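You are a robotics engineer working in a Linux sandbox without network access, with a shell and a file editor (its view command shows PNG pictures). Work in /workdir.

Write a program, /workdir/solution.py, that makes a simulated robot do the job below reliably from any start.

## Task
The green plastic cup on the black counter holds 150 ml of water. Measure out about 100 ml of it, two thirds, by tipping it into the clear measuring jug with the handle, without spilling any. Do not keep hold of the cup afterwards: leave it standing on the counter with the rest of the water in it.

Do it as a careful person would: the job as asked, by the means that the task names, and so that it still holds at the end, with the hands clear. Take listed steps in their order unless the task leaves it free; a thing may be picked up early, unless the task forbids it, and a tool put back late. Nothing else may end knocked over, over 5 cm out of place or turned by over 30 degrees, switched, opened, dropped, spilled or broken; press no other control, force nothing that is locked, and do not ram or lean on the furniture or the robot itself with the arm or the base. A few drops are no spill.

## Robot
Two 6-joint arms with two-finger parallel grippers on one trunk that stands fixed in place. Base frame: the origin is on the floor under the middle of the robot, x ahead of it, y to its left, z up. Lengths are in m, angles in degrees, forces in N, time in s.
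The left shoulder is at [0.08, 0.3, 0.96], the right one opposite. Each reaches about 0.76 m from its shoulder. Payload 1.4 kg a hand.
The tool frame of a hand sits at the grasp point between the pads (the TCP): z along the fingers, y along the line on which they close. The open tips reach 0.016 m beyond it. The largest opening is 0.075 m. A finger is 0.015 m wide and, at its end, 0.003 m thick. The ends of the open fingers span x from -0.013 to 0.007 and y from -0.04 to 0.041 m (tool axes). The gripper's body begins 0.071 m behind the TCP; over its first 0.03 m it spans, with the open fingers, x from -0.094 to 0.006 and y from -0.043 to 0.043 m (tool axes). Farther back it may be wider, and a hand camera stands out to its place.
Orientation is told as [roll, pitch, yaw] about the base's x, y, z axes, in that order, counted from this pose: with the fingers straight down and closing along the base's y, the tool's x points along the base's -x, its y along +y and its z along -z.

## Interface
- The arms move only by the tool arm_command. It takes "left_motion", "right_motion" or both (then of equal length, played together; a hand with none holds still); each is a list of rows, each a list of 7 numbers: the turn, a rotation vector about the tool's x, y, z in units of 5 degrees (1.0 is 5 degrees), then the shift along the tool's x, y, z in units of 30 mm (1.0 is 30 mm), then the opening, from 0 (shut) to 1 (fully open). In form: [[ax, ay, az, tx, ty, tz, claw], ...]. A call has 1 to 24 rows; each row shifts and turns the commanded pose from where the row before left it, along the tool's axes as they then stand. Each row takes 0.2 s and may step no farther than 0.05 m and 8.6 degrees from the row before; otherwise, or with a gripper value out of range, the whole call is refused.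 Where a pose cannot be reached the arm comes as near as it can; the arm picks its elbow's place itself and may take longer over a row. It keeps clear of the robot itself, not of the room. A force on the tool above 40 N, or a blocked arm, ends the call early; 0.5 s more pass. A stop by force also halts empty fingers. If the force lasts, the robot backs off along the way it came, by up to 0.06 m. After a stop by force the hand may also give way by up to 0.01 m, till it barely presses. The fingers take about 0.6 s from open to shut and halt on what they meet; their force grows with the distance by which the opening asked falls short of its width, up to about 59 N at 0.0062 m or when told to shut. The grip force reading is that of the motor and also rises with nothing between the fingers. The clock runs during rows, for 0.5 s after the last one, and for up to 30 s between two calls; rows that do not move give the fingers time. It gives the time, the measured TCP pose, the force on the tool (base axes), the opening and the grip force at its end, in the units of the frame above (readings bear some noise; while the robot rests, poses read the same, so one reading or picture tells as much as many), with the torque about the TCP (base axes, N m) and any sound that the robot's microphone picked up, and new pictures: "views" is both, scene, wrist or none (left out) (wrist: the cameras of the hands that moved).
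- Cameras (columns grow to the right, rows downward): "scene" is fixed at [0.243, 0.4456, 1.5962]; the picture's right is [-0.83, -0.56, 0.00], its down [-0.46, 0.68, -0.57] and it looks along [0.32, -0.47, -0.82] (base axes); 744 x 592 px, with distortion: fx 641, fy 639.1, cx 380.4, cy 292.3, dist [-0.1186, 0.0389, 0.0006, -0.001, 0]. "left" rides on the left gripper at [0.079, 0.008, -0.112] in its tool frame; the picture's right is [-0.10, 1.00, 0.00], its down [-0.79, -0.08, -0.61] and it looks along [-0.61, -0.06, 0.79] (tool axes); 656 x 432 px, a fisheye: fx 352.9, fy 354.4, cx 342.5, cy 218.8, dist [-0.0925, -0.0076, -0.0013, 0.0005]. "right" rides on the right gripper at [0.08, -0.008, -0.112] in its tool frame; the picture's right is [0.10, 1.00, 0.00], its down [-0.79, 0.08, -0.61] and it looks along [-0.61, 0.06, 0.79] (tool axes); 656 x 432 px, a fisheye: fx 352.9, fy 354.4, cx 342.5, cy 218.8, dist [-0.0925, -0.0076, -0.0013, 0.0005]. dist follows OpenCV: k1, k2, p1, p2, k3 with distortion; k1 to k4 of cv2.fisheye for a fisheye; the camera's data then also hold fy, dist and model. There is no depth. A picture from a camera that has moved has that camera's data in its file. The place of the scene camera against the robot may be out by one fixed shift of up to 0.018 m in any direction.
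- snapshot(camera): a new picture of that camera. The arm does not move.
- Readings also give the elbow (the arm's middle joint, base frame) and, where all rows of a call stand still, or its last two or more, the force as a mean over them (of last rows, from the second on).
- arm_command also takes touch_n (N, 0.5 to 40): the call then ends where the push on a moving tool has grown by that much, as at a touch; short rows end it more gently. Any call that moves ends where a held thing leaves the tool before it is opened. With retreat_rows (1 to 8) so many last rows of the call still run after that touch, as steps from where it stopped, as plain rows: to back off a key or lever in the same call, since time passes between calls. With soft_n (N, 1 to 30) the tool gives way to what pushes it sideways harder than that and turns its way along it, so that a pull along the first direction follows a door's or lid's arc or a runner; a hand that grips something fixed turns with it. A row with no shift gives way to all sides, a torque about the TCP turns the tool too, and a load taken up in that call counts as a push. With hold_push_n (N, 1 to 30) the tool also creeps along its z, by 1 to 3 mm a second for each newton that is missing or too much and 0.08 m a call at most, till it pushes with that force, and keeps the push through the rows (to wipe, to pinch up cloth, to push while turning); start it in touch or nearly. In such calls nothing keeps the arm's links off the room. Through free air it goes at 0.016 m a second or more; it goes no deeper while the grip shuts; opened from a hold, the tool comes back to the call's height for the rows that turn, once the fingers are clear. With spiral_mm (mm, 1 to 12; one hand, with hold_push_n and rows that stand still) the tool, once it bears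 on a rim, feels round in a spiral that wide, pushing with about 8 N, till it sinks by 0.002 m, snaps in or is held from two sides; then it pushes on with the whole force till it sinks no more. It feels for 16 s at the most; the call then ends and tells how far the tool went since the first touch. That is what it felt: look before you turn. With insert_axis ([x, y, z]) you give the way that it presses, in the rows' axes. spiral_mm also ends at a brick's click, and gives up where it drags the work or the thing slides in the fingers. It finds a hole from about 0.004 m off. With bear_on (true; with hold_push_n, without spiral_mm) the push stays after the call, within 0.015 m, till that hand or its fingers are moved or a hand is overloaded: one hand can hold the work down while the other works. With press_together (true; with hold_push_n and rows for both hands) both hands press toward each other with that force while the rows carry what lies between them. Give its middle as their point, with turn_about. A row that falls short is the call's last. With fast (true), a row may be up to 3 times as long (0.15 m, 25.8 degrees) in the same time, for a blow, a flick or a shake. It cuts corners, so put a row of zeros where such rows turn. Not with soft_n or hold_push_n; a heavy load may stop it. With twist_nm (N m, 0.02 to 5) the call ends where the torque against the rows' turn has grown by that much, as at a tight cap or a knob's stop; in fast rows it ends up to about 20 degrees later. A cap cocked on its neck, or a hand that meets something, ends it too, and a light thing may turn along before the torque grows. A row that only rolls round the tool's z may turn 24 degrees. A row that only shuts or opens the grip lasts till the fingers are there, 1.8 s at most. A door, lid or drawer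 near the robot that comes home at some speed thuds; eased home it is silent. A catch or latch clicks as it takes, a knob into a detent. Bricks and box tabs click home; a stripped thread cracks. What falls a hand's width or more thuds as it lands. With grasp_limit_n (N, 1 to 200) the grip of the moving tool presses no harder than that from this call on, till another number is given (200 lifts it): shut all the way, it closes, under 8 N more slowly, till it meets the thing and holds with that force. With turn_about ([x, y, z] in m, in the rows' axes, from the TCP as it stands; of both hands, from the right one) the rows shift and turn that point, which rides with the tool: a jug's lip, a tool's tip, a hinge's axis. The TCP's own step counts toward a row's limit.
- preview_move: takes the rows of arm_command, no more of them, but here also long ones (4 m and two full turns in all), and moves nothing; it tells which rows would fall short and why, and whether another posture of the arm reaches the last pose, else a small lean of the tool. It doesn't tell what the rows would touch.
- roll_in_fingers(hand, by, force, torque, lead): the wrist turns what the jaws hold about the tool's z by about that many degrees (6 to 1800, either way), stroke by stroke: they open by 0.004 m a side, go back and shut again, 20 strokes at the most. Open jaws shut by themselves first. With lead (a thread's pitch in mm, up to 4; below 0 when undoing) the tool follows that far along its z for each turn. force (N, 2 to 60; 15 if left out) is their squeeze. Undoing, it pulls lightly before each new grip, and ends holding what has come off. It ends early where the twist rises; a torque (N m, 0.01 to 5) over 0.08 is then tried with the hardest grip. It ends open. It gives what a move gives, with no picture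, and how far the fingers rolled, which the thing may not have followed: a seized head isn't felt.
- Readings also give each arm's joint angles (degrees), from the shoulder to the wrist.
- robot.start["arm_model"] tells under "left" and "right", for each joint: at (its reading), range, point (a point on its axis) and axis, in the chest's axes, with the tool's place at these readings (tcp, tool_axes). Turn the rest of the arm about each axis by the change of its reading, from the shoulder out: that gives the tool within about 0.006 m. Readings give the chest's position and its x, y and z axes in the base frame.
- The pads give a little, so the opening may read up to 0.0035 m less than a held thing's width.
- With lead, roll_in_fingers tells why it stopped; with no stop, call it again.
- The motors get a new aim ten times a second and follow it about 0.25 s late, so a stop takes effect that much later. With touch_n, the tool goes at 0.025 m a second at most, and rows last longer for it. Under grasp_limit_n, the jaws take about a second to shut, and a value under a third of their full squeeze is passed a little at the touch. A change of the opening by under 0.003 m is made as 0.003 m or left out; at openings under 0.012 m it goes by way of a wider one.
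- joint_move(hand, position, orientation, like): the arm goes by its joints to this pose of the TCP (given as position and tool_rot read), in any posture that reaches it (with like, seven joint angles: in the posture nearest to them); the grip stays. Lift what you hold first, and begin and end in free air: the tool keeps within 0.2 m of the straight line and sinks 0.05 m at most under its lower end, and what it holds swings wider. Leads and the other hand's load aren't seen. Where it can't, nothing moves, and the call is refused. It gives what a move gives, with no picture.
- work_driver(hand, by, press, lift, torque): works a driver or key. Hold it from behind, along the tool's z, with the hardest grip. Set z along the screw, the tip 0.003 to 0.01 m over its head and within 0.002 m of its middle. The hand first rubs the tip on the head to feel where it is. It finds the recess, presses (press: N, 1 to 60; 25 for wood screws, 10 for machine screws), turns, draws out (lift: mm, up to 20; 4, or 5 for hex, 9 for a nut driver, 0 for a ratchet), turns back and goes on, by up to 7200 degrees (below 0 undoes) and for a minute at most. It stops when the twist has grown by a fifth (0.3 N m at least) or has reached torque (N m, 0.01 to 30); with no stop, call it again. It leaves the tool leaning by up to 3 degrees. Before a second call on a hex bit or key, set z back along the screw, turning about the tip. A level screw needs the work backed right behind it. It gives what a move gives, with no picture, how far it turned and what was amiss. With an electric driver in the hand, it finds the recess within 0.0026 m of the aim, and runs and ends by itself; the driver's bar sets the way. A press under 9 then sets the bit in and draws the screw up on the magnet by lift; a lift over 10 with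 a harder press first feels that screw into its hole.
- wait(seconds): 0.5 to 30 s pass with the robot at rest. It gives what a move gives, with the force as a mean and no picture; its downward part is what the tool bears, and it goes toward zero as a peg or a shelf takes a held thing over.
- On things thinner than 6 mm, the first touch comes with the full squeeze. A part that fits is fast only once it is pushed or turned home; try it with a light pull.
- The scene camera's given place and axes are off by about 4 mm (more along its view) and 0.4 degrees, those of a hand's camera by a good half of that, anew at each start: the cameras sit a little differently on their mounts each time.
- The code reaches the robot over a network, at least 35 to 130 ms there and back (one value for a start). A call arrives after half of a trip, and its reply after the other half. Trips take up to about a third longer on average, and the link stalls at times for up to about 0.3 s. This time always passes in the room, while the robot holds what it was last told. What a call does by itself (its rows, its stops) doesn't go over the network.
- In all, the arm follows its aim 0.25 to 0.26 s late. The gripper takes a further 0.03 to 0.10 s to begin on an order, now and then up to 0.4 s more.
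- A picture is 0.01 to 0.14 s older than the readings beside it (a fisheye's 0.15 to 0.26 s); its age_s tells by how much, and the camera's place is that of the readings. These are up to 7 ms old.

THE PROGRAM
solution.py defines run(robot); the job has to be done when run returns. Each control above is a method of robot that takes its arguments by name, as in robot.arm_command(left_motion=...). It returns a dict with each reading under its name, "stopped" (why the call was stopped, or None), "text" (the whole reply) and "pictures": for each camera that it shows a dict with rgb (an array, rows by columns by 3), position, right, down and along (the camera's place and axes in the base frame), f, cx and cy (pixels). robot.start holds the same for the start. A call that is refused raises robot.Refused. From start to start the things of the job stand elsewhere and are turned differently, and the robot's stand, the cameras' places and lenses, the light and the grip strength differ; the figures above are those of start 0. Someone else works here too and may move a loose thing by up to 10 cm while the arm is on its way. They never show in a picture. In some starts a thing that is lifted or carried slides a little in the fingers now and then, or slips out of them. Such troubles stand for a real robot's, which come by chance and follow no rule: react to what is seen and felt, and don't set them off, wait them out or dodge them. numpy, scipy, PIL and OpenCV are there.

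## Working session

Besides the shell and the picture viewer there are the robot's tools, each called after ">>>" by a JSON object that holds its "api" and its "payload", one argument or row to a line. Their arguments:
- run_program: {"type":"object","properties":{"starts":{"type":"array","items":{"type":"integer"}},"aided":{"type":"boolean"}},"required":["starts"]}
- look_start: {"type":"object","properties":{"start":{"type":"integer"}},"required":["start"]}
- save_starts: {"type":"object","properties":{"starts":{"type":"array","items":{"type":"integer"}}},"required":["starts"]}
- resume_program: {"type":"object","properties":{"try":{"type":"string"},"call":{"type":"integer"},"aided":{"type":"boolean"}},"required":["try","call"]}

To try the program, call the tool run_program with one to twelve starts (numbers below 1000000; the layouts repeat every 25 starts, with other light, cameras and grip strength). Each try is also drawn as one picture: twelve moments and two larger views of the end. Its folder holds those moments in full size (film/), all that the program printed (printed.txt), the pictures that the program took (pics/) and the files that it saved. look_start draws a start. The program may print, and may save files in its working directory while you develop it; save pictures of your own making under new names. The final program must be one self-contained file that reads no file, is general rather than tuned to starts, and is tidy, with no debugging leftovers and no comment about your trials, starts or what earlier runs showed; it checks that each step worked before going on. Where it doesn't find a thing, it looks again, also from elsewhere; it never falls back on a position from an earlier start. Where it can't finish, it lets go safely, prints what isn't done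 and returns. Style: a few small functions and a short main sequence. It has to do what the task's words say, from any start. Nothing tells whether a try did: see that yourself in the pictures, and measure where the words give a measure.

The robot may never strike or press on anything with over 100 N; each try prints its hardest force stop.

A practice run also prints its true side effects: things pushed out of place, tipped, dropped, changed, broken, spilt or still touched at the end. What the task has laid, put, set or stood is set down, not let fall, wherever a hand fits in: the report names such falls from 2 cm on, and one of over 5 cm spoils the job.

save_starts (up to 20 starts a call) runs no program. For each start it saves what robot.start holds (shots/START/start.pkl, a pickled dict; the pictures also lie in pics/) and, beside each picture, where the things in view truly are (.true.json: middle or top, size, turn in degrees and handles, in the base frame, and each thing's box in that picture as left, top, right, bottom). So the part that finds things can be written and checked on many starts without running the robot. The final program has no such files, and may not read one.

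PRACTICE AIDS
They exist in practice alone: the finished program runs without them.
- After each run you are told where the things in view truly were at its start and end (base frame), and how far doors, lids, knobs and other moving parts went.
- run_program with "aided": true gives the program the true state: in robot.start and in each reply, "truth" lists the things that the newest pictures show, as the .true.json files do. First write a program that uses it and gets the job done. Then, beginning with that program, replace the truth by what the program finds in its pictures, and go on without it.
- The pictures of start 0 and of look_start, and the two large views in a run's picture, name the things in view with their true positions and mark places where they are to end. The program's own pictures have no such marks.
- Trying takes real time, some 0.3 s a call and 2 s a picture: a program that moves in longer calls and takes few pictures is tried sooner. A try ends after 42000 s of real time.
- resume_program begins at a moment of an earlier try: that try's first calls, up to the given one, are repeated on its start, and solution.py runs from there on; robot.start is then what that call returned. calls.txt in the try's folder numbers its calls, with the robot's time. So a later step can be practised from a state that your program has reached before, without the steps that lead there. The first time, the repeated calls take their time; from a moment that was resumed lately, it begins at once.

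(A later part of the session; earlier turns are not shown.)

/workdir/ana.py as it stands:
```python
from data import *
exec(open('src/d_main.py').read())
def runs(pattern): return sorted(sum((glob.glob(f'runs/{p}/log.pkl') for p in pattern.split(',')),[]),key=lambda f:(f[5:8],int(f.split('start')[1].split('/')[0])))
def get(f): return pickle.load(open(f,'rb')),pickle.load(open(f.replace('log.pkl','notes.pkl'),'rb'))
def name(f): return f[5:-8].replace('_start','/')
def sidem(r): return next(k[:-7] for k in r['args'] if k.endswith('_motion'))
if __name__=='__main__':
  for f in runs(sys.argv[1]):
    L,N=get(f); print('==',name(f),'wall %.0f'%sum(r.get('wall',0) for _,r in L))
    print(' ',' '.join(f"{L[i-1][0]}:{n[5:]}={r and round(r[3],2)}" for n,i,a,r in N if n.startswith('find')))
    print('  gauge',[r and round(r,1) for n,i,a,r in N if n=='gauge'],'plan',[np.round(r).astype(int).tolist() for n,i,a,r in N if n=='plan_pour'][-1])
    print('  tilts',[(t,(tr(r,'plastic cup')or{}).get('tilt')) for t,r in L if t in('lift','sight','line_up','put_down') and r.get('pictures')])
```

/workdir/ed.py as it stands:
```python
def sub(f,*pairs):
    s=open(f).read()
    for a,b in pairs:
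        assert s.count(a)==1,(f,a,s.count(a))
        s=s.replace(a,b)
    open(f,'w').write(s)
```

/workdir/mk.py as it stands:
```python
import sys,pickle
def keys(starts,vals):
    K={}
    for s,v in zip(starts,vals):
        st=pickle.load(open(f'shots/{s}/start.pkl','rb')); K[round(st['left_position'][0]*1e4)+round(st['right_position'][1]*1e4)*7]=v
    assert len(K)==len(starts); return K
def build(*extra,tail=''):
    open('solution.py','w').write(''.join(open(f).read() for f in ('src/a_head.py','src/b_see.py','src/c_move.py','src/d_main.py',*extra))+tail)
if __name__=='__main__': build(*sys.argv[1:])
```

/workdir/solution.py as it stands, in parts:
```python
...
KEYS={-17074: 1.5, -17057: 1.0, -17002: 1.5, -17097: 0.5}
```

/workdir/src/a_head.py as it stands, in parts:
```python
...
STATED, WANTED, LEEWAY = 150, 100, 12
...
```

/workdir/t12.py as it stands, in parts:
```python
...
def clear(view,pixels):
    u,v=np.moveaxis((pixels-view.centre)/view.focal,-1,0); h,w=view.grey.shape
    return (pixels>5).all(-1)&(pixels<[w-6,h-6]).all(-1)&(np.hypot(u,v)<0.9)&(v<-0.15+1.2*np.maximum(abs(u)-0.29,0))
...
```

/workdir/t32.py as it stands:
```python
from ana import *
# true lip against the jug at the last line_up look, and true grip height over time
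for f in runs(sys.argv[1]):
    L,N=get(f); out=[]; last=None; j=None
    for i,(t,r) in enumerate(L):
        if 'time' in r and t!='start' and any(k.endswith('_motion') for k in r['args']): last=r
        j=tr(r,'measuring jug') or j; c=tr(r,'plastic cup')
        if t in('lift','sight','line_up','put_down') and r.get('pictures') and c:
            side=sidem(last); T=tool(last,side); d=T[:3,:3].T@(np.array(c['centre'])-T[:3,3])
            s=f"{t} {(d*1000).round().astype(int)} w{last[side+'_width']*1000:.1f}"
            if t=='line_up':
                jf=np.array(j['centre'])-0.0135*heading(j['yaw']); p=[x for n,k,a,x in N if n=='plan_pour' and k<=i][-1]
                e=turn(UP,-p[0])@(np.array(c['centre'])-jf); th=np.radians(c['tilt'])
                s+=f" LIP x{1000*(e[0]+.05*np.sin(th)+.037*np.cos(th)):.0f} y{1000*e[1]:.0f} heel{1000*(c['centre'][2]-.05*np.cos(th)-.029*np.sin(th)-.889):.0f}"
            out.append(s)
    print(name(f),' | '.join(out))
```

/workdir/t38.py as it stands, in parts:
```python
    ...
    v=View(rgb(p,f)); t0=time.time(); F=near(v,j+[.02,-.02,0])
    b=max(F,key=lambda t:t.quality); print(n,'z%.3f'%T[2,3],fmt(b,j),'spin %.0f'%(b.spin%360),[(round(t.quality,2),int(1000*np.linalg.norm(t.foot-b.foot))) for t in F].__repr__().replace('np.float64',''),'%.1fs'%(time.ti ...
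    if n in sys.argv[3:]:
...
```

>>> {"api": "run_program", "payload": {
  "starts": [122,22,16,13,21],
  "aided": true
}}

```text
start 122: the program ran to its end; ended at 88 s after 46 calls; force stops 0; side effects: none; picture: runs/015_start122/film.png
truly, at the start (base frame, m): plastic cup middle [0.66, -0.071, 0.794], turned 40.0 degrees; measuring jug middle [0.544, 0.225, 0.816], turned -133.0 degrees; spare pump head middle [0.772, 0.349, 0.895], slid to -0.0 (shut 0.0, open 0.011); spare pump middle [0.78, 0.35, 0.813], turned -82.0 degrees; clear spare bottle middle [0.78, 0.35, 0.805], turned -82.0 degrees; sponge middle [0.78, -0.24, 0.76]; top vanity unit drawer middle [0.708, 0.165, 0.632], slid to 0.0 (shut 0.0, open 0.415); scrubbing brush middle [0.827, -0.35, 0.786], turned 5.0 degrees
truly, at the end (base frame, m): plastic cup middle [0.655, -0.07, 0.794], turned 41.0 degrees; measuring jug middle [0.544, 0.225, 0.816], turned -133.0 degrees; spare pump head middle [0.772, 0.349, 0.895], slid to -0.0 (shut 0.0, open 0.011)
truly, parts that move: spare pump head slides from 0 (shut) to 11 (open) mm: -0 at the start, -0 to -0 on the way, -0 at the end; top vanity unit drawer slides from 0 (shut) to 415 (open) mm: 0 at the start, 0 to 0 on the way, 0 at the end; second vanity unit drawer slides from 0 (shut) to 415 (open) mm: 0 at the start, 0 to 0 on the way, 0 at the end
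overshoot 5.9
Done: the cup held 151 ml and was last seen standing with 52 ml.

start 22: the program ran to its end; ended at 256 s after 143 calls; force stops 0; side effects: none; picture: runs/015_start22/film.png
truly, at the start (base frame, m): plastic cup middle [0.66, -0.071, 0.794], turned 40.0 degrees; measuring jug middle [0.544, 0.225, 0.816], turned -133.0 degrees; spare pump head middle [0.772, 0.349, 0.895], slid to -0.0 (shut 0.0, open 0.011); spare pump middle [0.78, 0.35, 0.813], turned -82.0 degrees; clear spare bottle middle [0.78, 0.35, 0.805], turned -82.0 degrees; sponge middle [0.78, -0.24, 0.76]; top vanity unit drawer middle [0.708, 0.165, 0.632], slid to 0.0 (shut 0.0, open 0.415); scrubbing brush middle [0.827, -0.35, 0.786], turned 5.0 degrees
truly, at the end (base frame, m): plastic cup middle [0.647, -0.067, 0.794], turned 42.0 degrees; measuring jug middle [0.544, 0.225, 0.816], turned -133.0 degrees; spare pump head middle [0.772, 0.349, 0.895], slid to -0.0 (shut 0.0, open 0.011)
truly, parts that move: spare pump head slides from 0 (shut) to 11 (open) mm: -0 at the start, -0 to -0 on the way, -0 at the end; top vanity unit drawer slides from 0 (shut) to 415 (open) mm: 0 at the start, 0 to 0 on the way, 0 at the end; second vanity unit drawer slides from 0 (shut) to 415 (open) mm: 0 at the start, 0 to 0 on the way, 0 at the end
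Setback: the cup has slid in the fingers.
overshoot 1.5
overshoot 5.9
Done: the cup held 152 ml and was last seen standing with 52 ml.

start 16: the program ran to its end; ended at 167 s after 92 calls; force stops 0; side effects: none; picture: runs/015_start16/film.png
truly, at the start (base frame, m): plastic cup middle [0.548, -0.197, 0.794], turned -77.0 degrees; measuring jug middle [0.488, 0.148, 0.816], turned 3.0 degrees; spare pump head middle [0.722, 0.399, 0.895], slid to -0.0 (shut 0.0, open 0.011); spare pump middle [0.73, 0.4, 0.813], turned -82.0 degrees; clear spare bottle middle [0.73, 0.4, 0.805], turned -82.0 degrees; sponge middle [0.73, -0.19, 0.76]; scrubbing brush middle [0.777, -0.3, 0.786], turned 5.0 degrees; funnel middle [0.75, 0.17, 0.783], turned 70.0 degrees; toothbrush middle [0.77, -0.09, 0.752], turned -10.0 degrees; blue refill cap middle [0.84, 0.3, 0.91], turned -98.0 degrees; soap refill bottle middle [0.84, 0.3, 0.83], turned -98.0 degrees
truly, at the end (base frame, m): plastic cup middle [0.544, -0.201, 0.794], turned -100.0 degrees; measuring jug middle [0.488, 0.148, 0.816], turned 3.0 degrees; spare pump middle [0.73, 0.4, 0.813], turned -82.0 degrees
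truly, parts that move: spare pump head slides from 0 (shut) to 11 (open) mm: -0 at the start, -0 to -0 on the way, -0 at the end; left cleaning cupboard door turns from 0 (shut) to 108 (open) degrees: 0 at the start, 0 to 0 on the way, 0 at the end
overshoot 1.0
overshoot 5.9
Done: the cup held 151 ml and was last seen standing with 45 ml.

start 13: the program ran to its end; ended at 170 s after 95 calls; force stops 0; side effects: none; picture: runs/015_start13/film.png
truly, at the start (base frame, m): plastic cup middle [0.582, -0.137, 0.794], turned -65.0 degrees; measuring jug middle [0.573, 0.177, 0.816], turned 152.0 degrees; spare pump head middle [0.772, 0.399, 0.895], slid to -0.0 (shut 0.0, open 0.011); spare pump middle [0.78, 0.4, 0.813], turned -82.0 degrees; clear spare bottle middle [0.78, 0.4, 0.805], turned -82.0 degrees; top vanity unit drawer middle [0.708, 0.215, 0.632], slid to 0.0 (shut 0.0, open 0.415); sponge middle [0.78, -0.19, 0.76]; scrubbing brush middle [0.827, -0.3, 0.786], turned 5.0 degrees; funnel middle [0.8, 0.17, 0.783], turned 70.0 degrees
truly, at the end (base frame, m): plastic cup middle [0.59, -0.142, 0.794], turned -66.0 degrees; measuring jug middle [0.573, 0.177, 0.816], turned 152.0 degrees; spare pump head middle [0.772, 0.399, 0.895], slid to -0.0 (shut 0.0, open 0.011)
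truly, parts that move: spare pump head slides from 0 (shut) to 11 (open) mm: -0 at the start, -0 to -0 on the way, -0 at the end; top vanity unit drawer slides from 0 (shut) to 415 (open) mm: 0 at the start, 0 to 0 on the way, 0 at the end; left cleaning cupboard door turns from 0 (shut) to 108 (open) degrees: 0 at the start, 0 to 0 on the way, 0 at the end
overshoot 1.5
overshoot 5.9
Done: the cup held 151 ml and was last seen standing with 47 ml.

start 21: the program ran to its end; ended at 164 s after 93 calls; force stops 0; side effects: none; picture: runs/015_start21/film.png
truly, at the start (base frame, m): plastic cup middle [0.58, -0.117, 0.794], turned 150.0 degrees; measuring jug middle [0.649, 0.091, 0.816], turned -147.0 degrees; spare pump head middle [0.822, 0.299, 0.895], slid to -0.0 (shut 0.0, open 0.011); spare pump middle [0.83, 0.3, 0.813], turned -82.0 degrees; clear spare bottle middle [0.83, 0.3, 0.805], turned -82.0 degrees
truly, at the end (base frame, m): plastic cup middle [0.586, -0.12, 0.794], turned 137.0 degrees; measuring jug middle [0.649, 0.091, 0.816], turned -147.0 degrees
truly, parts that move: spare pump head slides from 0 (shut) to 11 (open) mm: -0 at the start, -0 to -0 on the way, -0 at the end; top vanity unit drawer slides from 0 (shut) to 415 (open) mm: 0 at the start, 0 to 0 on the way, 0 at the end; second vanity unit drawer slides from 0 (shut) to 415 (open) mm: 0 at the start, 0 to 0 on the way, 0 at the end; left cleaning cupboard door turns from 0 (shut) to 108 (open) degrees: 0 at the start, 0 to 0 on the way, 0 at the end
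overshoot 0.5
overshoot 5.9
Done: the cup held 151 ml and was last seen standing with 51 ml.
```

```bash
cd /workdir; python ana.py '015*' | sed 's/np.float64//g' | cut -c1-520; python t32.py '015*' | cut -c1-520; python - <<'E'
from ana import *
for f in runs('015*'):
    L,N=get(f); print(name(f),[(i,t) for i,(t,r) in enumerate(L) if 'out of reach' in r.get('text','')], {k for t,r in L for th in r.get('truth') or [] if th['name'] in('plastic cup','measuring jug') for k in th})
E
```

```text
== 015/13 wall 1034
  locate:cup=0.97 locate:cup=0.95 locate:jug=0.71 locate:jug=0.73 peek:cup=0.85 take:cup=0.78 take:cup=0.75 take:cup=0.79 lift:cup=0.61 sight:cup=0.53 sight:jug_below=0.84 line_up:cup=0.57 put_down:cup=0.55 peek:cup=0.85 peek:cup=0.86 peek:cup=0.83 locate:cup=0.99 locate:cup=0.92 locate:jug=0.61 locate:jug=0.63 peek:cup=0.85 take:cup=0.73 take:cup=0.81 take:cup=0.75 lift:cup=0.49 sight:cup=0.47 sight:jug_below=0.75 line_up:cup=0.52 put_down:cup=0.53 peek:cup=0.8
  gauge [(150.8), (72.0), (72.7), (71.3), (72.0), (46.6)] plan [-94, 60, 47]
  tilts [('lift', 4), ('sight', 36), ('line_up', 44), ('put_down', 1), ('lift', 4), ('sight', 37), ('line_up', 44), ('put_down', 2)]
== 015/16 wall 1042
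  locate:cup=0.94 locate:cup=0.85 locate:jug=0.83 locate:jug=0.69 peek:cup=0.89 take:cup=0.72 take:cup=0.7 take:cup=0.6 lift:cup=0.58 sight:cup=0.47 sight:jug_below=0.91 line_up:cup=0.51 put_down:cup=0.46 peek:cup=0.91 peek:cup=0.91 peek:cup=0.86 locate:cup=0.9 locate:cup=0.81 locate:jug=0.68 locate:jug=0.67 peek:cup=0.88 take:cup=0.74 take:cup=0.71 take:cup=0.66 lift:cup=0.54 sight:cup=0.49 sight:jug_below=0.82 line_up:cup=0.5 put_down:cup=0.53 peek:cup=0.9
  gauge [(150.8), (74.7), (75.4), (74.7), (74.7), (44.7)] plan [-101, 60, 47]
  tilts [('lift', 3), ('sight', 34), ('line_up', 44), ('put_down', 1), ('lift', 4), ('sight', 35), ('line_up', 43), ('put_down', 1)]
== 015/21 wall 2581
  locate:cup=0.98 locate:cup=0.97 locate:jug=0.51 locate:jug=0.64 peek:cup=0.79 take:cup=0.81 take:cup=0.62 take:cup=0.73 lift:cup=0.39 sight:cup=0.44 sight:jug_below=0.79 line_up:cup=0.47 put_down:cup=0.46 peek:cup=0.83 peek:cup=0.83 peek:cup=0.81 locate:cup=0.98 locate:cup=0.94 locate:jug=0.57 locate:jug=0.61 peek:cup=0.83 take:cup=0.83 take:cup=0.79 take:cup=0.73 lift:cup=0.52 sight:cup=0.43 sight:jug_below=0.58 line_up:cup=0.51 put_down:cup=0.42 peek:cup=0.83
  gauge [(150.8), (78.2), (78.9), (78.2), (78.9), (51.2)] plan [-100, 60, 47]
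  tilts [('lift', 4), ('sight', 38), ('line_up', 45), ('put_down', 0), ('lift', 3), ('sight', 39), ('line_up', 43), ('put_down', 0)]
== 015/22 wall 2518
  locate:cup=0.98 locate:cup=0.67 locate:jug=None locate:jug=0.72 locate:jug=None locate:jug=0.71 peek:cup=0.88 take:cup=0.75 take:cup=0.71 take:cup=0.72 lift:cup=0.64 put_down:cup=0.67 locate:cup=0.99 locate:cup=0.83 locate:jug=None locate:jug=0.72 locate:jug=None locate:jug=0.67 peek:cup=0.8 take:cup=0.78 take:cup=0.7 take:cup=0.8 lift:cup=0.48 sight:cup=0.47 sight:jug_below=0.84 line_up:cup=0.54 put_down:cup=0.42 peek:cup=0.77 peek:cup=0.83 peek:cup=0.81 locate:cup=0.98 locate:cup=0.85 locate:jug=None locate:jug
  gauge [(151.6), (151.6), (76.8), (77.5), (76.1), (77.5), (52.5)] plan [-88, 60, 47]
  tilts [('lift', 3), ('put_down', 3), ('lift', 3), ('sight', 35), ('line_up', 44), ('put_down', 2), ('lift', 2), ('sight', 33), ('line_up', 44), ('put_down', 1)]
== 015/122 wall 676
  locate:cup=0.97 locate:cup=0.85 locate:jug=None locate:jug=0.7 locate:jug=None locate:jug=0.72 peek:cup=0.9 take:cup=0.73 take:cup=0.76 take:cup=0.86 lift:cup=0.51 sight:cup=0.43 sight:jug_below=0.78 line_up:cup=0.44 put_down:cup=0.43 peek:cup=0.85
  gauge [(150.8), (52.5)] plan [-87, 60, 47]
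  tilts [('lift', 3), ('sight', 35), ('line_up', 45), ('put_down', 1)]
015/13 lift [13  4 13] w68.3 | sight [ 6 -4 10] w68.3 | line_up [ 5 -4 10] w68.3 LIP x7 y-7 heel26 | put_down [12  6 12] w68.0 | lift [13  4  9] w68.0 | sight [ 6 -5  7] w68.0 | line_up [ 5 -5  7] w68.0 LIP x7 y-6 heel25 | put_down [13  6  9] w67.9
015/16 lift [13  7 12] w69.4 | sight [ 5 -2 11] w68.6 | line_up [ 5 -3 11] w68.6 LIP x5 y-11 heel27 | put_down [ 8  9 12] w67.2 | lift [ 9  6 11] w67.9 | sight [ 2 -4  8] w67.4 | line_up [ 3 -3  9] w67.4 LIP x6 y-11 heel24 | put_down [5 9 9] w66.7
015/21 lift [11  8  9] w68.9 | sight [ 4 -2  8] w68.9 | line_up [ 5 -3  8] w68.9 LIP x5 y-7 heel18 | put_down [11  7  7] w68.8 | lift [10  7 11] w68.2 | sight [ 3 -3  8] w68.2 | line_up [ 4 -3  9] w68.2 LIP x5 y-2 heel16 | put_down [10  9  9] w68.1
015/22 lift [30 10 29] w71.4 | put_down [27  5 27] w70.7 | lift [7 7 8] w68.4 | sight [ 3 -1  6] w68.1 | line_up [ 3 -1  7] w68.1 LIP x3 y-2 heel28 | put_down [3 8 0] w67.3 | lift [19  9 16] w69.6 | sight [10  0 13] w68.8 | line_up [10  0 15] w68.8 LIP x2 y-1 heel22 | put_down [13  9 13] w68.8
015/122 lift [9 7 3] w68.6 | sight [3 0 0] w67.8 | line_up [4 0 1] w67.8 LIP x1 y-1 heel28 | put_down [ 7 10 -2] w67.5
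015/13 [] {'handles', 'centre', 'size', 'foot_top_z', 'tilt', 'yaw', 'name'}
015/16 [] {'handles', 'centre', 'size', 'foot_top_z', 'tilt', 'yaw', 'name'}
015/21 [] {'handles', 'centre', 'size', 'foot_top_z', 'tilt', 'yaw', 'name'}
015/22 [] {'handles', 'centre', 'size', 'foot_top_z', 'tilt', 'yaw', 'name'}
015/122 [] {'handles', 'centre', 'size', 'foot_top_z', 'tilt', 'yaw', 'name'}
```

```bash
cd /workdir && cp -r src src_v5 && python mk.py && sed -n '1,50p' solution.py && cat src/d_main.py && awk 'length>120' solution.py; wc -l solution.py
```

```text
"""Measure out 100 ml of the water in the green cup into the measuring jug.

The hands' cameras find the cup and the jug and gauge the water. One hand takes the cup
from the side; its camera sets the cup's lip over the jug and tells the cup's true tilt,
which decides how much runs out. The pour is brisk, as a trickle would run down the cup.
Lengths are in m, angles in degrees, volumes in ml; poses are 4 x 4 matrices.
"""
from collections import namedtuple
from contextlib import suppress

import numpy as np
from scipy.ndimage import gaussian_filter, gaussian_filter1d, grey_opening, map_coordinates, maximum_filter
from scipy.optimize import least_squares
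from scipy.spatial.transform import Rotation

AHEAD, LEFT, UP = np.eye(3)
FINGERS_DOWN = np.diag([-1.0, 1.0, -1.0])

Shape = namedtuple("Shape", "foot rim height floor")      # two outer radii and two heights
Thing = namedtuple("Thing", "foot axis spin quality", defaults=(UP, 0, 0))

COUNTER = 0.744                                   # rough height, where searches begin
CUP, CUP_WALL = Shape(0.029, 0.037, 0.100, 0.004), 0.002
JUG, JUG_SPOUT, JUG_HANDLE = Shape(0.0486, 0.059, 0.145, 0.003), 0.012, 0.100
STATED, WANTED, LEEWAY = 150, 100, 12

SHOULDER, UPPER_ARM, FOREARM, WRIST_LINK = 0.02, 0.264, 0.2523, 0.074
CROOK = np.radians(13.75)                         # the elbow's reading with the arm stretched
WRIST = np.array([-0.044, 0, -0.1663])            # in the tool's axes, as are the next two
CAMERA = np.array([0.08, 0, -0.112])
HAND = np.array([[x, side * y, z, radius] for side in (-1, 1) for x, y, z, radius in (
    (0, 0.038, 0.005, 0.012), (-0.03, 0.04, -0.04, 0.022), (-0.015, 0.055, -0.08, 0.022),
    (-0.075, 0.055, -0.08, 0.022), (0.08, 0.008, -0.112, 0.022), (-0.044, 0, -0.15, 0.05))])

GRIP_PITCH, GRIP_HEIGHT, GRIP_FORCE, MOST_SLIDE = 30, 0.048, 20, 0.028
STANDOFF, LIFT = 0.12, 0.19

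# A hand's inward swing and pitch: to look round, to look into the cup, and to be out of the way.
SURVEYS, PEEKS, PARKED = [(12, 62), (26, 52), (0, 66)], [(0, 40), (10, 42), (-8, 40)], (-15, 62)

# The cup's lip past the jug's middle and away from the hand, and its heel above the jug's rim.
LEVEL_PLACE, SIGHT_PLACE, POUR_PLACE = (-0.075, 0.008, 0.05), (-0.035, 0.008, 0.06), (0.005, 0.008, 0.015)
SIGHT_MARGIN, READY_MARGIN = 13, 7                # short of the tilt at which the water reaches the lip
OVERSHOOT = 5.9                                   # a brisk pour lags behind the tilt by this much
STEP, LINE = 1, 2                                 # kinds of edge, by the derivative that finds them


class Trouble(Exception):
    """A step did not work out."""

# ---------------------------------------------------------------- the steps

class Job:
    """What is known so far: where the cup and the jug stand, and the water in the cup at first and now."""
    cup = jug = full = water = None

    def enough(self):
        return self.full is not None and self.full - self.water > WANTED - LEEWAY


def grounded(view, thing):
    """A thing set upright on the counter: a hand's camera tells distances better than its own pitch."""
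    sight, drop = thing.foot - view.eye, view.eye[2] - COUNTER
    return Thing(view.eye - drop * UP + np.sqrt(max(sight @ sight - drop ** 2, 0)) * heading(bearing(sight)),
                 quality=thing.quality)


def park(arm):
    with suppress(Trouble):
        arm.glide(survey_pose(arm, *PARKED))


def locate(arms, find, name):
    """Where a thing stands. The drawn-back hands look from one place after another till two views agree."""
    sightings = []
    for swing, pitch in SURVEYS:
        for arm in arms:
            arm.glide(survey_pose(arm, swing, pitch))
            view = arm.look()
            if thing := find(view, counter_places()):
                sightings.append(grounded(view, thing))
        groups = [[b for b in sightings if np.linalg.norm(a.foot - b.foot) < 0.07] for a in sightings]
        alike = max(groups, key=lambda group: sum(thing.quality for thing in group), default=[])
        if len(alike) > 1:
            break
    if not alike:
        raise Trouble(f"the {name} is nowhere to be seen")
    return Thing(np.mean([thing.foot for thing in alike], 0))


def choose(arms, job):
    """The arm that pours best of those that can take the cup, and the other one."""
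    def merit(arm):
        gripping = plan_grip(arm, job.cup, job.jug)[1]
        return plan_pour(arm, job.jug)[2] + gripping / 2 if gripping > 0 else -np.inf

    if max(map(merit, arms)) == -np.inf:
        raise Trouble("neither arm can get at the cup")
    return sorted(arms, key=merit, reverse=True)


def peek(arm, job, expected):
    """Finds the cup standing and gauges its water, again from elsewhere if that is not as expected."""
    amounts = []
    for swing, pitch in PEEKS:
        arm.glide(peek_pose(arm, job.cup.foot, swing, pitch))
        view = arm.look()
        cup = find_cup(view, counter_places())
        if cup and (water := gauge(view, cup)):
            job.cup = grounded(view, cup)
            amounts.append(water)
            if abs(np.median(amounts) - expected) < LEEWAY:
                break
    if not amounts:
        raise Trouble("the water in the cup does not show")
    job.water = np.median(amounts)
    job.full = job.full or job.water


def let_go(arm):
    """Opens the hand and draws it back and up."""
    arm.set_claw(1)
    arm.grip = grip_pose()
    back = shifted(arm.pose, STANDOFF * (UP / 4 - heading(bearing(arm.pose[:3, 2]))))
    arm.glide(back, shifted(back, LIFT * UP), speed=0.15)


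def take(arm, job):
    """Closes in on the cup, looking again before each step, and grips it."""
    azimuth, _ = plan_grip(arm, job.cup, job.jug)
    standoff = standing(job.cup, azimuth) @ grip_pose(STANDOFF)
    arm.glide(shifted(standoff, LIFT * UP), standoff)
    try:
        for short, play in ((0.06, 0.05), (0.03, 0.02), (0.004, 0.012)):
            cup = find_cup(arm.look(), nearby(job.cup.foot, play), job.cup.axis)
            if cup is None or np.linalg.norm(cup.foot - job.cup.foot) > play:
                raise Trouble("the cup is no longer where it was")
            job.cup = cup._replace(spin=azimuth)
            goal = standing(cup, azimuth) @ grip_pose(short)
            arm.glide(goal, speed=0.1)
        if np.linalg.norm(gap(arm.pose, goal)[0]) > 0.01:
            raise Trouble("the fingers did not get round the cup")
        arm.set_claw(0)
    except Trouble:
        let_go(arm)
        raise


def check_load(arm):
    """A picture of the cup in the hand, which has to sit well enough to pour."""
    view = arm.look_at_load()
    if abs(arm.grip[2, 3] - GRIP_HEIGHT) > MOST_SLIDE:
        raise Trouble("the cup has slid in the fingers")
    return view


def lift(arm, job):
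    """Lifts the cup higher than the jug and sets it upright."""
    place = raised(standing(job.cup, job.cup.spin))
    arm.glide(shifted(arm.pose, 0.05 * UP), place @ arm.grip, speed=0.15)
    check_load(arm)
    arm.glide(place @ arm.grip)


def way_to_pour(arm, job):
    """The hand's pose for each tilt and place of the cup; it follows what is learnt of the jug and the grip."""
    toward, aside, merit = plan_pour(arm, job.jug)
    if merit < 0:
        raise Trouble(f"the {arm.side} arm does not reach over the jug")
    return lambda tilt, place=POUR_PLACE: pour_pose(arm, job.jug, toward, aside, tilt, place)


def sight(arm, other, job):
    """Brings the tilted cup beside the jug, where the hand's camera sees both, and finds the jug anew."""
    for _ in range(3):
        pose, before = way_to_pour(arm, job), job.jug.foot
        arm.glide(pose(0, LEVEL_PLACE), pose(tilt_holding(job.full) - SIGHT_MARGIN, SIGHT_PLACE))
        jug = find_jug_below(check_load(arm), before)
        job.jug = jug or locate([other], find_jug, "jug")
        if not jug:
            park(other)
        elif np.linalg.norm((jug.foot - before)[:2]) < 0.05:
            return
    raise Trouble("the jug does not show beside the cup")


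def line_up(arm, job, pose, tilt):
    """Sets the tilted cup's lip over the jug, till the hand's camera confirms it."""
    for _ in range(4):
        arm.glide(pose(tilt - 8), pose(tilt), speed=0.1)
        jug = refit_jug(check_load(arm), job.jug)
        if jug is None:
            raise Trouble("the jug is no longer under the cup")
        job.jug = jug
        if gap(arm.pose, pose(tilt))[2] < 0.018:
            return
    raise Trouble("the cup does not come to rest over the jug")


def pour(arm, job):
    """Tips the cup briskly over the jug, as far as leaves the right amount in it, and rights it."""
    pose = way_to_pour(arm, job)
    ready, peak = tilt_holding(job.full) - READY_MARGIN, tilt_holding(job.full - WANTED) + OVERSHOOT
    line_up(arm, job, pose, ready)
    try:
        arm.follow(pose(np.r_[np.linspace(ready, peak, 9)[1:], peak, peak, np.arange(peak - 8, ready - 8, -8)]))
    finally:
        arm.glide(pose(ready - 8), pose(0, LEVEL_PLACE), speed=0.15)


def touch_down(arm):
    """Lowers the hand in small steps until it stays behind its aim, as the counter bears the cup."""
    lags = []
    for _ in range(20):
        arm.follow(np.array([shifted(arm.pose, -0.004 * UP)]))
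        lags.append(arm.pose[2, 3] - arm.aim[2, 3])
        if lags[-1] > min(lags) + 0.005:
            return
    raise Trouble("the cup did not meet the counter")


def stand_cup(arm, place):
    """Takes the cup over to a place and down onto the counter."""
    arm.glide(raised(place) @ arm.grip)
    arm.glide(shifted(place, 0.09 * UP) @ arm.grip, speed=0.15)
    arm.look_at_load()
    arm.glide(shifted(place, 0.018 * UP) @ arm.grip, speed=0.1)
    touch_down(arm)


def put_down(arm, other, job):
    """Stands the cup on the counter, and only then lets go; where the other arm reaches it, if that one has to pour."""
    takers = [arm] if plan_pour(arm, job.jug)[2] > 0 else [arm, other]
    job.cup = plan_place(takers, job.cup, job.jug)
    azimuth, _ = plan_grip(arm, job.cup, job.jug)
    for swing in (0, 0, -10, 10):
        try:
            stand_cup(arm, standing(job.cup, azimuth + swing))
        except Trouble as trouble:
            print(f"While putting the cup down: {trouble}.")
            if arm.holding:
                continue
        return let_go(arm)
    raise Stuck("the cup is still in the hand, as it could not be stood on the counter")


def attempt(arms, job):
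    job.cup, job.jug = locate(arms, find_cup, "cup"), locate(arms, find_jug, "jug")
    arm, other = choose(arms, job)
    park(other)
    peek(arm, job, job.water or STATED)
    if job.enough():
        return
    take(arm, job)
    try:
        lift(arm, job)
        sight(arm, other, job)
        pour(arm, job)
    finally:
        put_down(arm, other, job)
    peek(arm, job, job.full - WANTED)


def report(job):
    if job.full is None:
        return "Not done: nothing was poured."
    verdict = "Done" if abs(job.full - job.water - WANTED) < LEEWAY else "Not done as asked"
    return f"{verdict}: the cup held {job.full:.0f} ml and was last seen standing with {job.water:.0f} ml."


def run(robot):
    arms, job = [Arm(robot, side) for side in ("right", "left")], Job()
    for _ in range(7):
        try:
            attempt(arms, job)
        except Trouble as trouble:
            print(f"Setback: {trouble}.")
        except Stuck as reason:
            return print(f"Not done: {reason}.")
        for arm in arms:
            park(arm)
        if job.enough():
            break
    print(report(job))
        """At these poses: the arm's way outward and sideways, its wrist's link, and its span from the shoulder to that."""
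783 solution.py
```

```bash
cd /workdir && python - <<'E'
from ed import sub
sub('src/c_move.py',('''"""At these poses: the arm's way outward and sideways, its wrist's link, and its span from the shoulder to that."""''','''"""At these poses: the arm's way outward and sideways, its wrist's link, and its span up to that link."""'''))
sub('src/d_main.py',('''            return print(f"Not done: {reason}.")
''','''            print(f"Not done: {reason}.")
            return
'''),("for _ in range(7):","for _ in range(ATTEMPTS):"))
sub('src/a_head.py',("STATED, WANTED, LEEWAY = 150, 100, 12\n","STATED, WANTED, LEEWAY = 150, 100, 12\nATTEMPTS = 7\n"))
open('exp8.py','w').write('''
_run2=run; _pour=pour; _take=take; _sight=sight; CASE={}
def run(robot):
    CASE.clear(); CASE.update(KEYS.get(round(robot.start['left_position'][0]*1e4)+round(robot.start['right_position'][1]*1e4)*7,{})); print(CASE); _run2(robot)
def pour(arm,job):
    global OVERSHOOT
    OVERSHOOT=CASE.pop('over',5.9); _pour(arm,job)
def take(arm,job):
    job.cup=job.cup._replace(foot=job.cup.foot+CASE.pop('cup',0)); _take(arm,job)
def sight(arm,other,job):
    job.jug=job.jug._replace(foot=job.jug.foot+CASE.pop('jug',0)); _sight(arm,other,job)
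''')
import mk
mk.build('dev_wrap.py','exp8.py',tail='KEYS=%r\n'%mk.keys([14,17,19,23,10,20],[dict(over=3.3,jug=(-.07,.07,0)),dict(over=3.3,jug=(-.1,0,0)),dict(over=3.3,jug=(.08,-.05,0)),dict(over=3.0,jug=(0,-.1,0)),dict(over=3.3,cup=(.06,.06,0)),dict(over=3.6,cup=(-.03,-.03,0),jug=(0,.1,0))]))
E
python -c "import solution"
```

```text
(no output)
```

>>> {"api": "run_program", "payload": {
  "starts": [14,17,19,23,10,20],
  "aided": true
}}

```text
start 14: the program ran to its end; ended at 91 s after 46 calls; force stops 0; side effects: none; picture: runs/016_start14/film.png
truly, at the start (base frame, m): plastic cup middle [0.505, -0.175, 0.794], turned -163.0 degrees; measuring jug middle [0.613, 0.175, 0.816], turned 80.0 degrees; spare pump head middle [0.772, 0.299, 0.895], slid to -0.0 (shut 0.0, open 0.011); spare pump middle [0.78, 0.3, 0.813], turned -82.0 degrees; clear spare bottle middle [0.78, 0.3, 0.805], turned -82.0 degrees; sponge middle [0.78, -0.29, 0.76]; top vanity unit drawer middle [0.708, 0.115, 0.632], slid to 0.0 (shut 0.0, open 0.415); toothbrush middle [0.82, -0.19, 0.752], turned -10.0 degrees; scrubbing brush middle [0.827, -0.4, 0.786], turned 5.0 degrees
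truly, at the end (base frame, m): plastic cup middle [0.508, -0.177, 0.794], turned -151.0 degrees; measuring jug middle [0.613, 0.175, 0.816], turned 80.0 degrees
truly, parts that move: spare pump head slides from 0 (shut) to 11 (open) mm: -0 at the start, -0 to -0 on the way, -0 at the end; top vanity unit drawer slides from 0 (shut) to 415 (open) mm: 0 at the start, 0 to 0 on the way, 0 at the end; left cleaning cupboard door turns from 0 (shut) to 108 (open) degrees: 0 at the start, 0 to 0 on the way, 0 at the end
{'over': 3.3, 'jug': (-0.07, 0.07, 0)}
Done: the cup held 152 ml and was last seen standing with 62 ml.

start 17: the program ran to its end; ended at 107 s after 56 calls; force stops 0; side effects: none; picture: runs/016_start17/film.png
truly, at the start (base frame, m): plastic cup middle [0.509, -0.094, 0.794], turned -174.0 degrees; measuring jug middle [0.634, 0.146, 0.816], turned 99.0 degrees; spare pump head middle [0.772, 0.399, 0.895], slid to -0.0 (shut 0.0, open 0.011); spare pump middle [0.78, 0.4, 0.813], turned -82.0 degrees; clear spare bottle middle [0.78, 0.4, 0.805], turned -82.0 degrees; top vanity unit drawer middle [0.708, 0.215, 0.632], slid to 0.0 (shut 0.0, open 0.415); sponge middle [0.78, -0.19, 0.76]; scrubbing brush middle [0.827, -0.3, 0.786], turned 5.0 degrees; funnel middle [0.8, 0.17, 0.783], turned 70.0 degrees
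truly, at the end (base frame, m): plastic cup middle [0.515, -0.1, 0.794], turned -174.0 degrees; measuring jug middle [0.634, 0.146, 0.816], turned 99.0 degrees; spare pump head middle [0.772, 0.399, 0.895], slid to -0.0 (shut 0.0, open 0.011)
truly, parts that move: spare pump head slides from 0 (shut) to 11 (open) mm: -0 at the start, -0 to -0 on the way, -0 at the end; top vanity unit drawer slides from 0 (shut) to 415 (open) mm: 0 at the start, 0 to 0 on the way, 0 at the end; left cleaning cupboard door turns from 0 (shut) to 108 (open) degrees: 0 at the start, 0 to 0 on the way, 0 at the end; second vanity unit drawer slides from 0 (shut) to 415 (open) mm: 0 at the start, 0 to 0 on the way, 0 at the end
{'over': 3.3, 'jug': (-0.1, 0, 0)}
Done: the cup held 152 ml and was last seen standing with 62 ml.

start 19: the program ran to its end; ended at 89 s after 46 calls; force stops 0; side effects: none; picture: runs/016_start19/film.png
truly, at the start (base frame, m): plastic cup middle [0.559, -0.142, 0.794], turned 137.0 degrees; measuring jug middle [0.521, 0.204, 0.816], turned -30.0 degrees; spare pump head middle [0.722, 0.399, 0.895], slid to -0.0 (shut 0.0, open 0.011); spare pump middle [0.73, 0.4, 0.813], turned -82.0 degrees; clear spare bottle middle [0.73, 0.4, 0.805], turned -82.0 degrees; sponge middle [0.73, -0.19, 0.76]; scrubbing brush middle [0.777, -0.3, 0.786], turned 5.0 degrees; funnel middle [0.75, 0.17, 0.783], turned 70.0 degrees; toothbrush middle [0.77, -0.09, 0.752], turned -10.0 degrees; blue refill cap middle [0.84, 0.3, 0.91], turned -98.0 degrees; soap refill bottle middle [0.84, 0.3, 0.83], turned -98.0 degrees
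truly, at the end (base frame, m): plastic cup middle [0.563, -0.143, 0.794], turned 140.0 degrees; measuring jug middle [0.521, 0.204, 0.816], turned -30.0 degrees; spare pump head middle [0.722, 0.399, 0.895], slid to -0.0 (shut 0.0, open 0.011); spare pump middle [0.73, 0.4, 0.813], turned -82.0 degrees
truly, parts that move: spare pump head slides from 0 (shut) to 11 (open) mm: -0 at the start, -0 to -0 on the way, -0 at the end; left cleaning cupboard door turns from 0 (shut) to 108 (open) degrees: 0 at the start, 0 to 0 on the way, 0 at the end
{'over': 3.3, 'jug': (0.08, -0.05, 0)}
Done: the cup held 150 ml and was last seen standing with 62 ml.

start 23: the program ran to its end; ended at 182 s after 101 calls; force stops 0; side effects: none; picture: runs/016_start23/film.png
truly, at the start (base frame, m): plastic cup middle [0.573, -0.014, 0.794], turned -51.0 degrees; measuring jug middle [0.646, 0.282, 0.816], turned 72.0 degrees; spare pump head middle [0.772, 0.399, 0.895], slid to -0.0 (shut 0.0, open 0.011); spare pump middle [0.78, 0.4, 0.813], turned -82.0 degrees; clear spare bottle middle [0.78, 0.4, 0.805], turned -82.0 degrees; top vanity unit drawer middle [0.708, 0.215, 0.632], slid to 0.0 (shut 0.0, open 0.415); sponge middle [0.78, -0.19, 0.76]; scrubbing brush middle [0.827, -0.3, 0.786], turned 5.0 degrees; funnel middle [0.8, 0.17, 0.783], turned 70.0 degrees
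truly, at the end (base frame, m): plastic cup middle [0.583, -0.027, 0.794], turned -50.0 degrees; measuring jug middle [0.646, 0.282, 0.816], turned 72.0 degrees; spare pump head middle [0.772, 0.399, 0.895], slid to -0.0 (shut 0.0, open 0.011)
truly, parts that move: spare pump head slides from 0 (shut) to 11 (open) mm: -0 at the start, -0 to -0 on the way, -0 at the end; top vanity unit drawer slides from 0 (shut) to 415 (open) mm: 0 at the start, 0 to 0 on the way, 0 at the end; second vanity unit drawer slides from 0 (shut) to 415 (open) mm: 0 at the start, 0 to 0 on the way, 0 at the end; left cleaning cupboard door turns from 0 (shut) to 108 (open) degrees: 0 at the start, 0 to 0 on the way, 0 at the end
{'over': 3.0, 'jug': (0, -0.1, 0)}
Done: the cup held 152 ml and was last seen standing with 45 ml.

start 10: the program ran to its end; ended at 209 s after 113 calls; force stops 0; side effects: none; picture: runs/016_start10/film.png
truly, at the start (base frame, m): plastic cup middle [0.513, -0.142, 0.794], turned 174.0 degrees; measuring jug middle [0.539, 0.16, 0.816], turned 8.0 degrees; spare pump head middle [0.772, 0.299, 0.895], slid to -0.0 (shut 0.0, open 0.011); spare pump middle [0.78, 0.3, 0.813], turned -82.0 degrees; clear spare bottle middle [0.78, 0.3, 0.805], turned -82.0 degrees; sponge middle [0.78, -0.29, 0.76]; top vanity unit drawer middle [0.708, 0.115, 0.632], slid to 0.0 (shut 0.0, open 0.415); toothbrush middle [0.82, -0.19, 0.752], turned -10.0 degrees; scrubbing brush middle [0.827, -0.4, 0.786], turned 5.0 degrees
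truly, at the end (base frame, m): plastic cup middle [0.526, -0.151, 0.794], turned -177.0 degrees; measuring jug middle [0.539, 0.16, 0.816], turned 8.0 degrees
truly, parts that move: spare pump head slides from 0 (shut) to 11 (open) mm: -0 at the start, -0 to -0 on the way, -0 at the end; top vanity unit drawer slides from 0 (shut) to 415 (open) mm: 0 at the start, 0 to 0 on the way, 0 at the end; second vanity unit drawer slides from 0 (shut) to 415 (open) mm: 0 at the start, 0 to 0 on the way, 0 at the end; left cleaning cupboard door turns from 0 (shut) to 108 (open) degrees: 0 at the start, 0 to 0 on the way, 0 at the end
{'over': 3.3, 'cup': (0.06, 0.06, 0)}
Setback: the cup is no longer where it was.
Done: the cup held 151 ml and was last seen standing with 45 ml.

start 20: the program ran to its end; ended at 88 s after 47 calls; force stops 0; side effects: none; picture: runs/016_start20/film.png
truly, at the start (base frame, m): plastic cup middle [0.615, -0.064, 0.794], turned -138.0 degrees; measuring jug middle [0.574, 0.171, 0.816], turned 71.0 degrees; spare pump head middle [0.772, 0.349, 0.895], slid to -0.0 (shut 0.0, open 0.011); spare pump middle [0.78, 0.35, 0.813], turned -82.0 degrees; clear spare bottle middle [0.78, 0.35, 0.805], turned -82.0 degrees; sponge middle [0.78, -0.24, 0.76]; top vanity unit drawer middle [0.708, 0.165, 0.632], slid to 0.0 (shut 0.0, open 0.415); scrubbing brush middle [0.827, -0.35, 0.786], turned 5.0 degrees
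truly, at the end (base frame, m): plastic cup middle [0.617, -0.064, 0.794], turned -109.0 degrees; measuring jug middle [0.574, 0.171, 0.816], turned 71.0 degrees; spare pump head middle [0.772, 0.349, 0.895], slid to -0.0 (shut 0.0, open 0.011)
truly, parts that move: spare pump head slides from 0 (shut) to 11 (open) mm: -0 at the start, -0 to -0 on the way, -0 at the end; top vanity unit drawer slides from 0 (shut) to 415 (open) mm: 0 at the start, 0 to 0 on the way, 0 at the end; second vanity unit drawer slides from 0 (shut) to 415 (open) mm: 0 at the start, 0 to 0 on the way, 0 at the end; left cleaning cupboard door turns from 0 (shut) to 108 (open) degrees: 0 at the start, 0 to 0 on the way, 0 at the end
{'over': 3.6, 'cup': (-0.03, -0.03, 0), 'jug': (0, 0.1, 0)}
Done: the cup held 151 ml and was last seen standing with 62 ml.
```

```bash
cd /workdir; python ana.py '016*' | sed 's/np.float64//g' | grep -v tilts | sed 's/locate:cup=[0-9.]* //g; s/take:cup=[0-9.]* //g' | cut -c1-420; python t32.py '016*' | grep -o '^016/[0-9]*\|LIP[^|]*' | tr '\n' ' '; echo; python mk.py && python -c "import solution" && python -m pyflakes solution.py 2>&1 | head; awk 'length>120' solution.py; grep -n "open(\|pickle\|truth\|KEYS" solution.py; cp solution.py sol_017.py; rm -rf src_v5; cp -r src src_v5
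```

```text
== 016/10 wall 1165
  locate:jug=0.72 locate:jug=0.69 peek:cup=0.89 take:cup=None locate:jug=0.72 locate:jug=0.7 peek:cup=0.88 lift:cup=0.59 sight:cup=0.49 sight:jug_below=0.89 line_up:cup=0.53 put_down:cup=0.53 peek:cup=0.84 peek:cup=0.84 peek:cup=0.78 locate:jug=0.71 locate:jug=0.65 peek:cup=0.78 lift:cup=0.57 sight:cup=0.57 sight:jug_below=0.62 line_up:cup=0.52 put_down:cup=0.56 peek:cup=0.81
  gauge [(150.8), (150.8), (63.8), (65.2), (65.2), (65.2), (45.3)] plan [-97, 60, 47]
== 016/14 wall 580
  locate:jug=0.86 locate:jug=0.71 peek:cup=0.86 lift:cup=0.57 sight:cup=0.55 sight:jug_below=0.72 sight:cup=0.55 sight:jug_below=0.77 line_up:cup=0.53 put_down:cup=0.59 peek:cup=0.92
  gauge [(152.3), (62.5)] plan [-96, 60, 47]
== 016/17 wall 677
  locate:jug=None locate:jug=0.65 locate:jug=0.73 locate:jug=0.65 peek:cup=0.91 lift:cup=0.48 sight:cup=0.4 sight:jug_below=None locate:jug=0.55 locate:jug=0.7 sight:cup=0.42 sight:jug_below=0.73 line_up:cup=0.44 put_down:cup=0.46 peek:cup=0.95
  gauge [(151.6), (61.8)] plan [-97, 60, 47]
== 016/19 wall 667
  locate:jug=0.73 locate:jug=0.61 peek:cup=0.94 lift:cup=0.73 sight:cup=0.8 sight:jug_below=0.52 sight:cup=0.75 sight:jug_below=0.72 line_up:cup=0.76 put_down:cup=0.75 peek:cup=0.94
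  gauge [(150.0), (61.8)] plan [-99, 60, 47]
== 016/20 wall 619
  locate:jug=0.88 locate:jug=0.74 peek:cup=0.86 lift:cup=0.52 sight:cup=0.51 sight:jug_below=0.8 sight:cup=0.51 sight:jug_below=0.87 line_up:cup=0.44 put_down:cup=0.55 peek:cup=0.9
  gauge [(150.8), (62.5)] plan [-96, 60, 47]
== 016/23 wall 891
  locate:jug=0.87 locate:jug=0.68 peek:cup=0.8 lift:cup=0.45 sight:cup=0.52 sight:jug_below=None locate:jug=0.88 locate:jug=0.73 sight:cup=0.49 sight:jug_below=0.85 line_up:cup=0.53 put_down:cup=0.47 peek:cup=0.8 peek:cup=0.75 peek:cup=0.8 locate:jug=0.76 locate:jug=0.56 peek:cup=0.8 lift:cup=0.57 sight:cup=0.54 sight:jug_below=0.68 line_up:cup=0.51 put_down:cup=0.45 peek:cup=0.79
  gauge [(151.6), (68.6), (69.2), (69.2), (69.2), (45.3)] plan [-83, 60, 47]
016/10 LIP x5 y-8 heel26  LIP x6 y-6 heel24  016/14 LIP x7 y-10 heel33  016/17 LIP x6 y-4 heel25  016/19 LIP x7 y-11 heel23  016/20 LIP x5 y-7 heel31  016/23 LIP x4 y-8 heel11  LIP x4 y-7 heel7  
python3.13: No module named pyflakes
```

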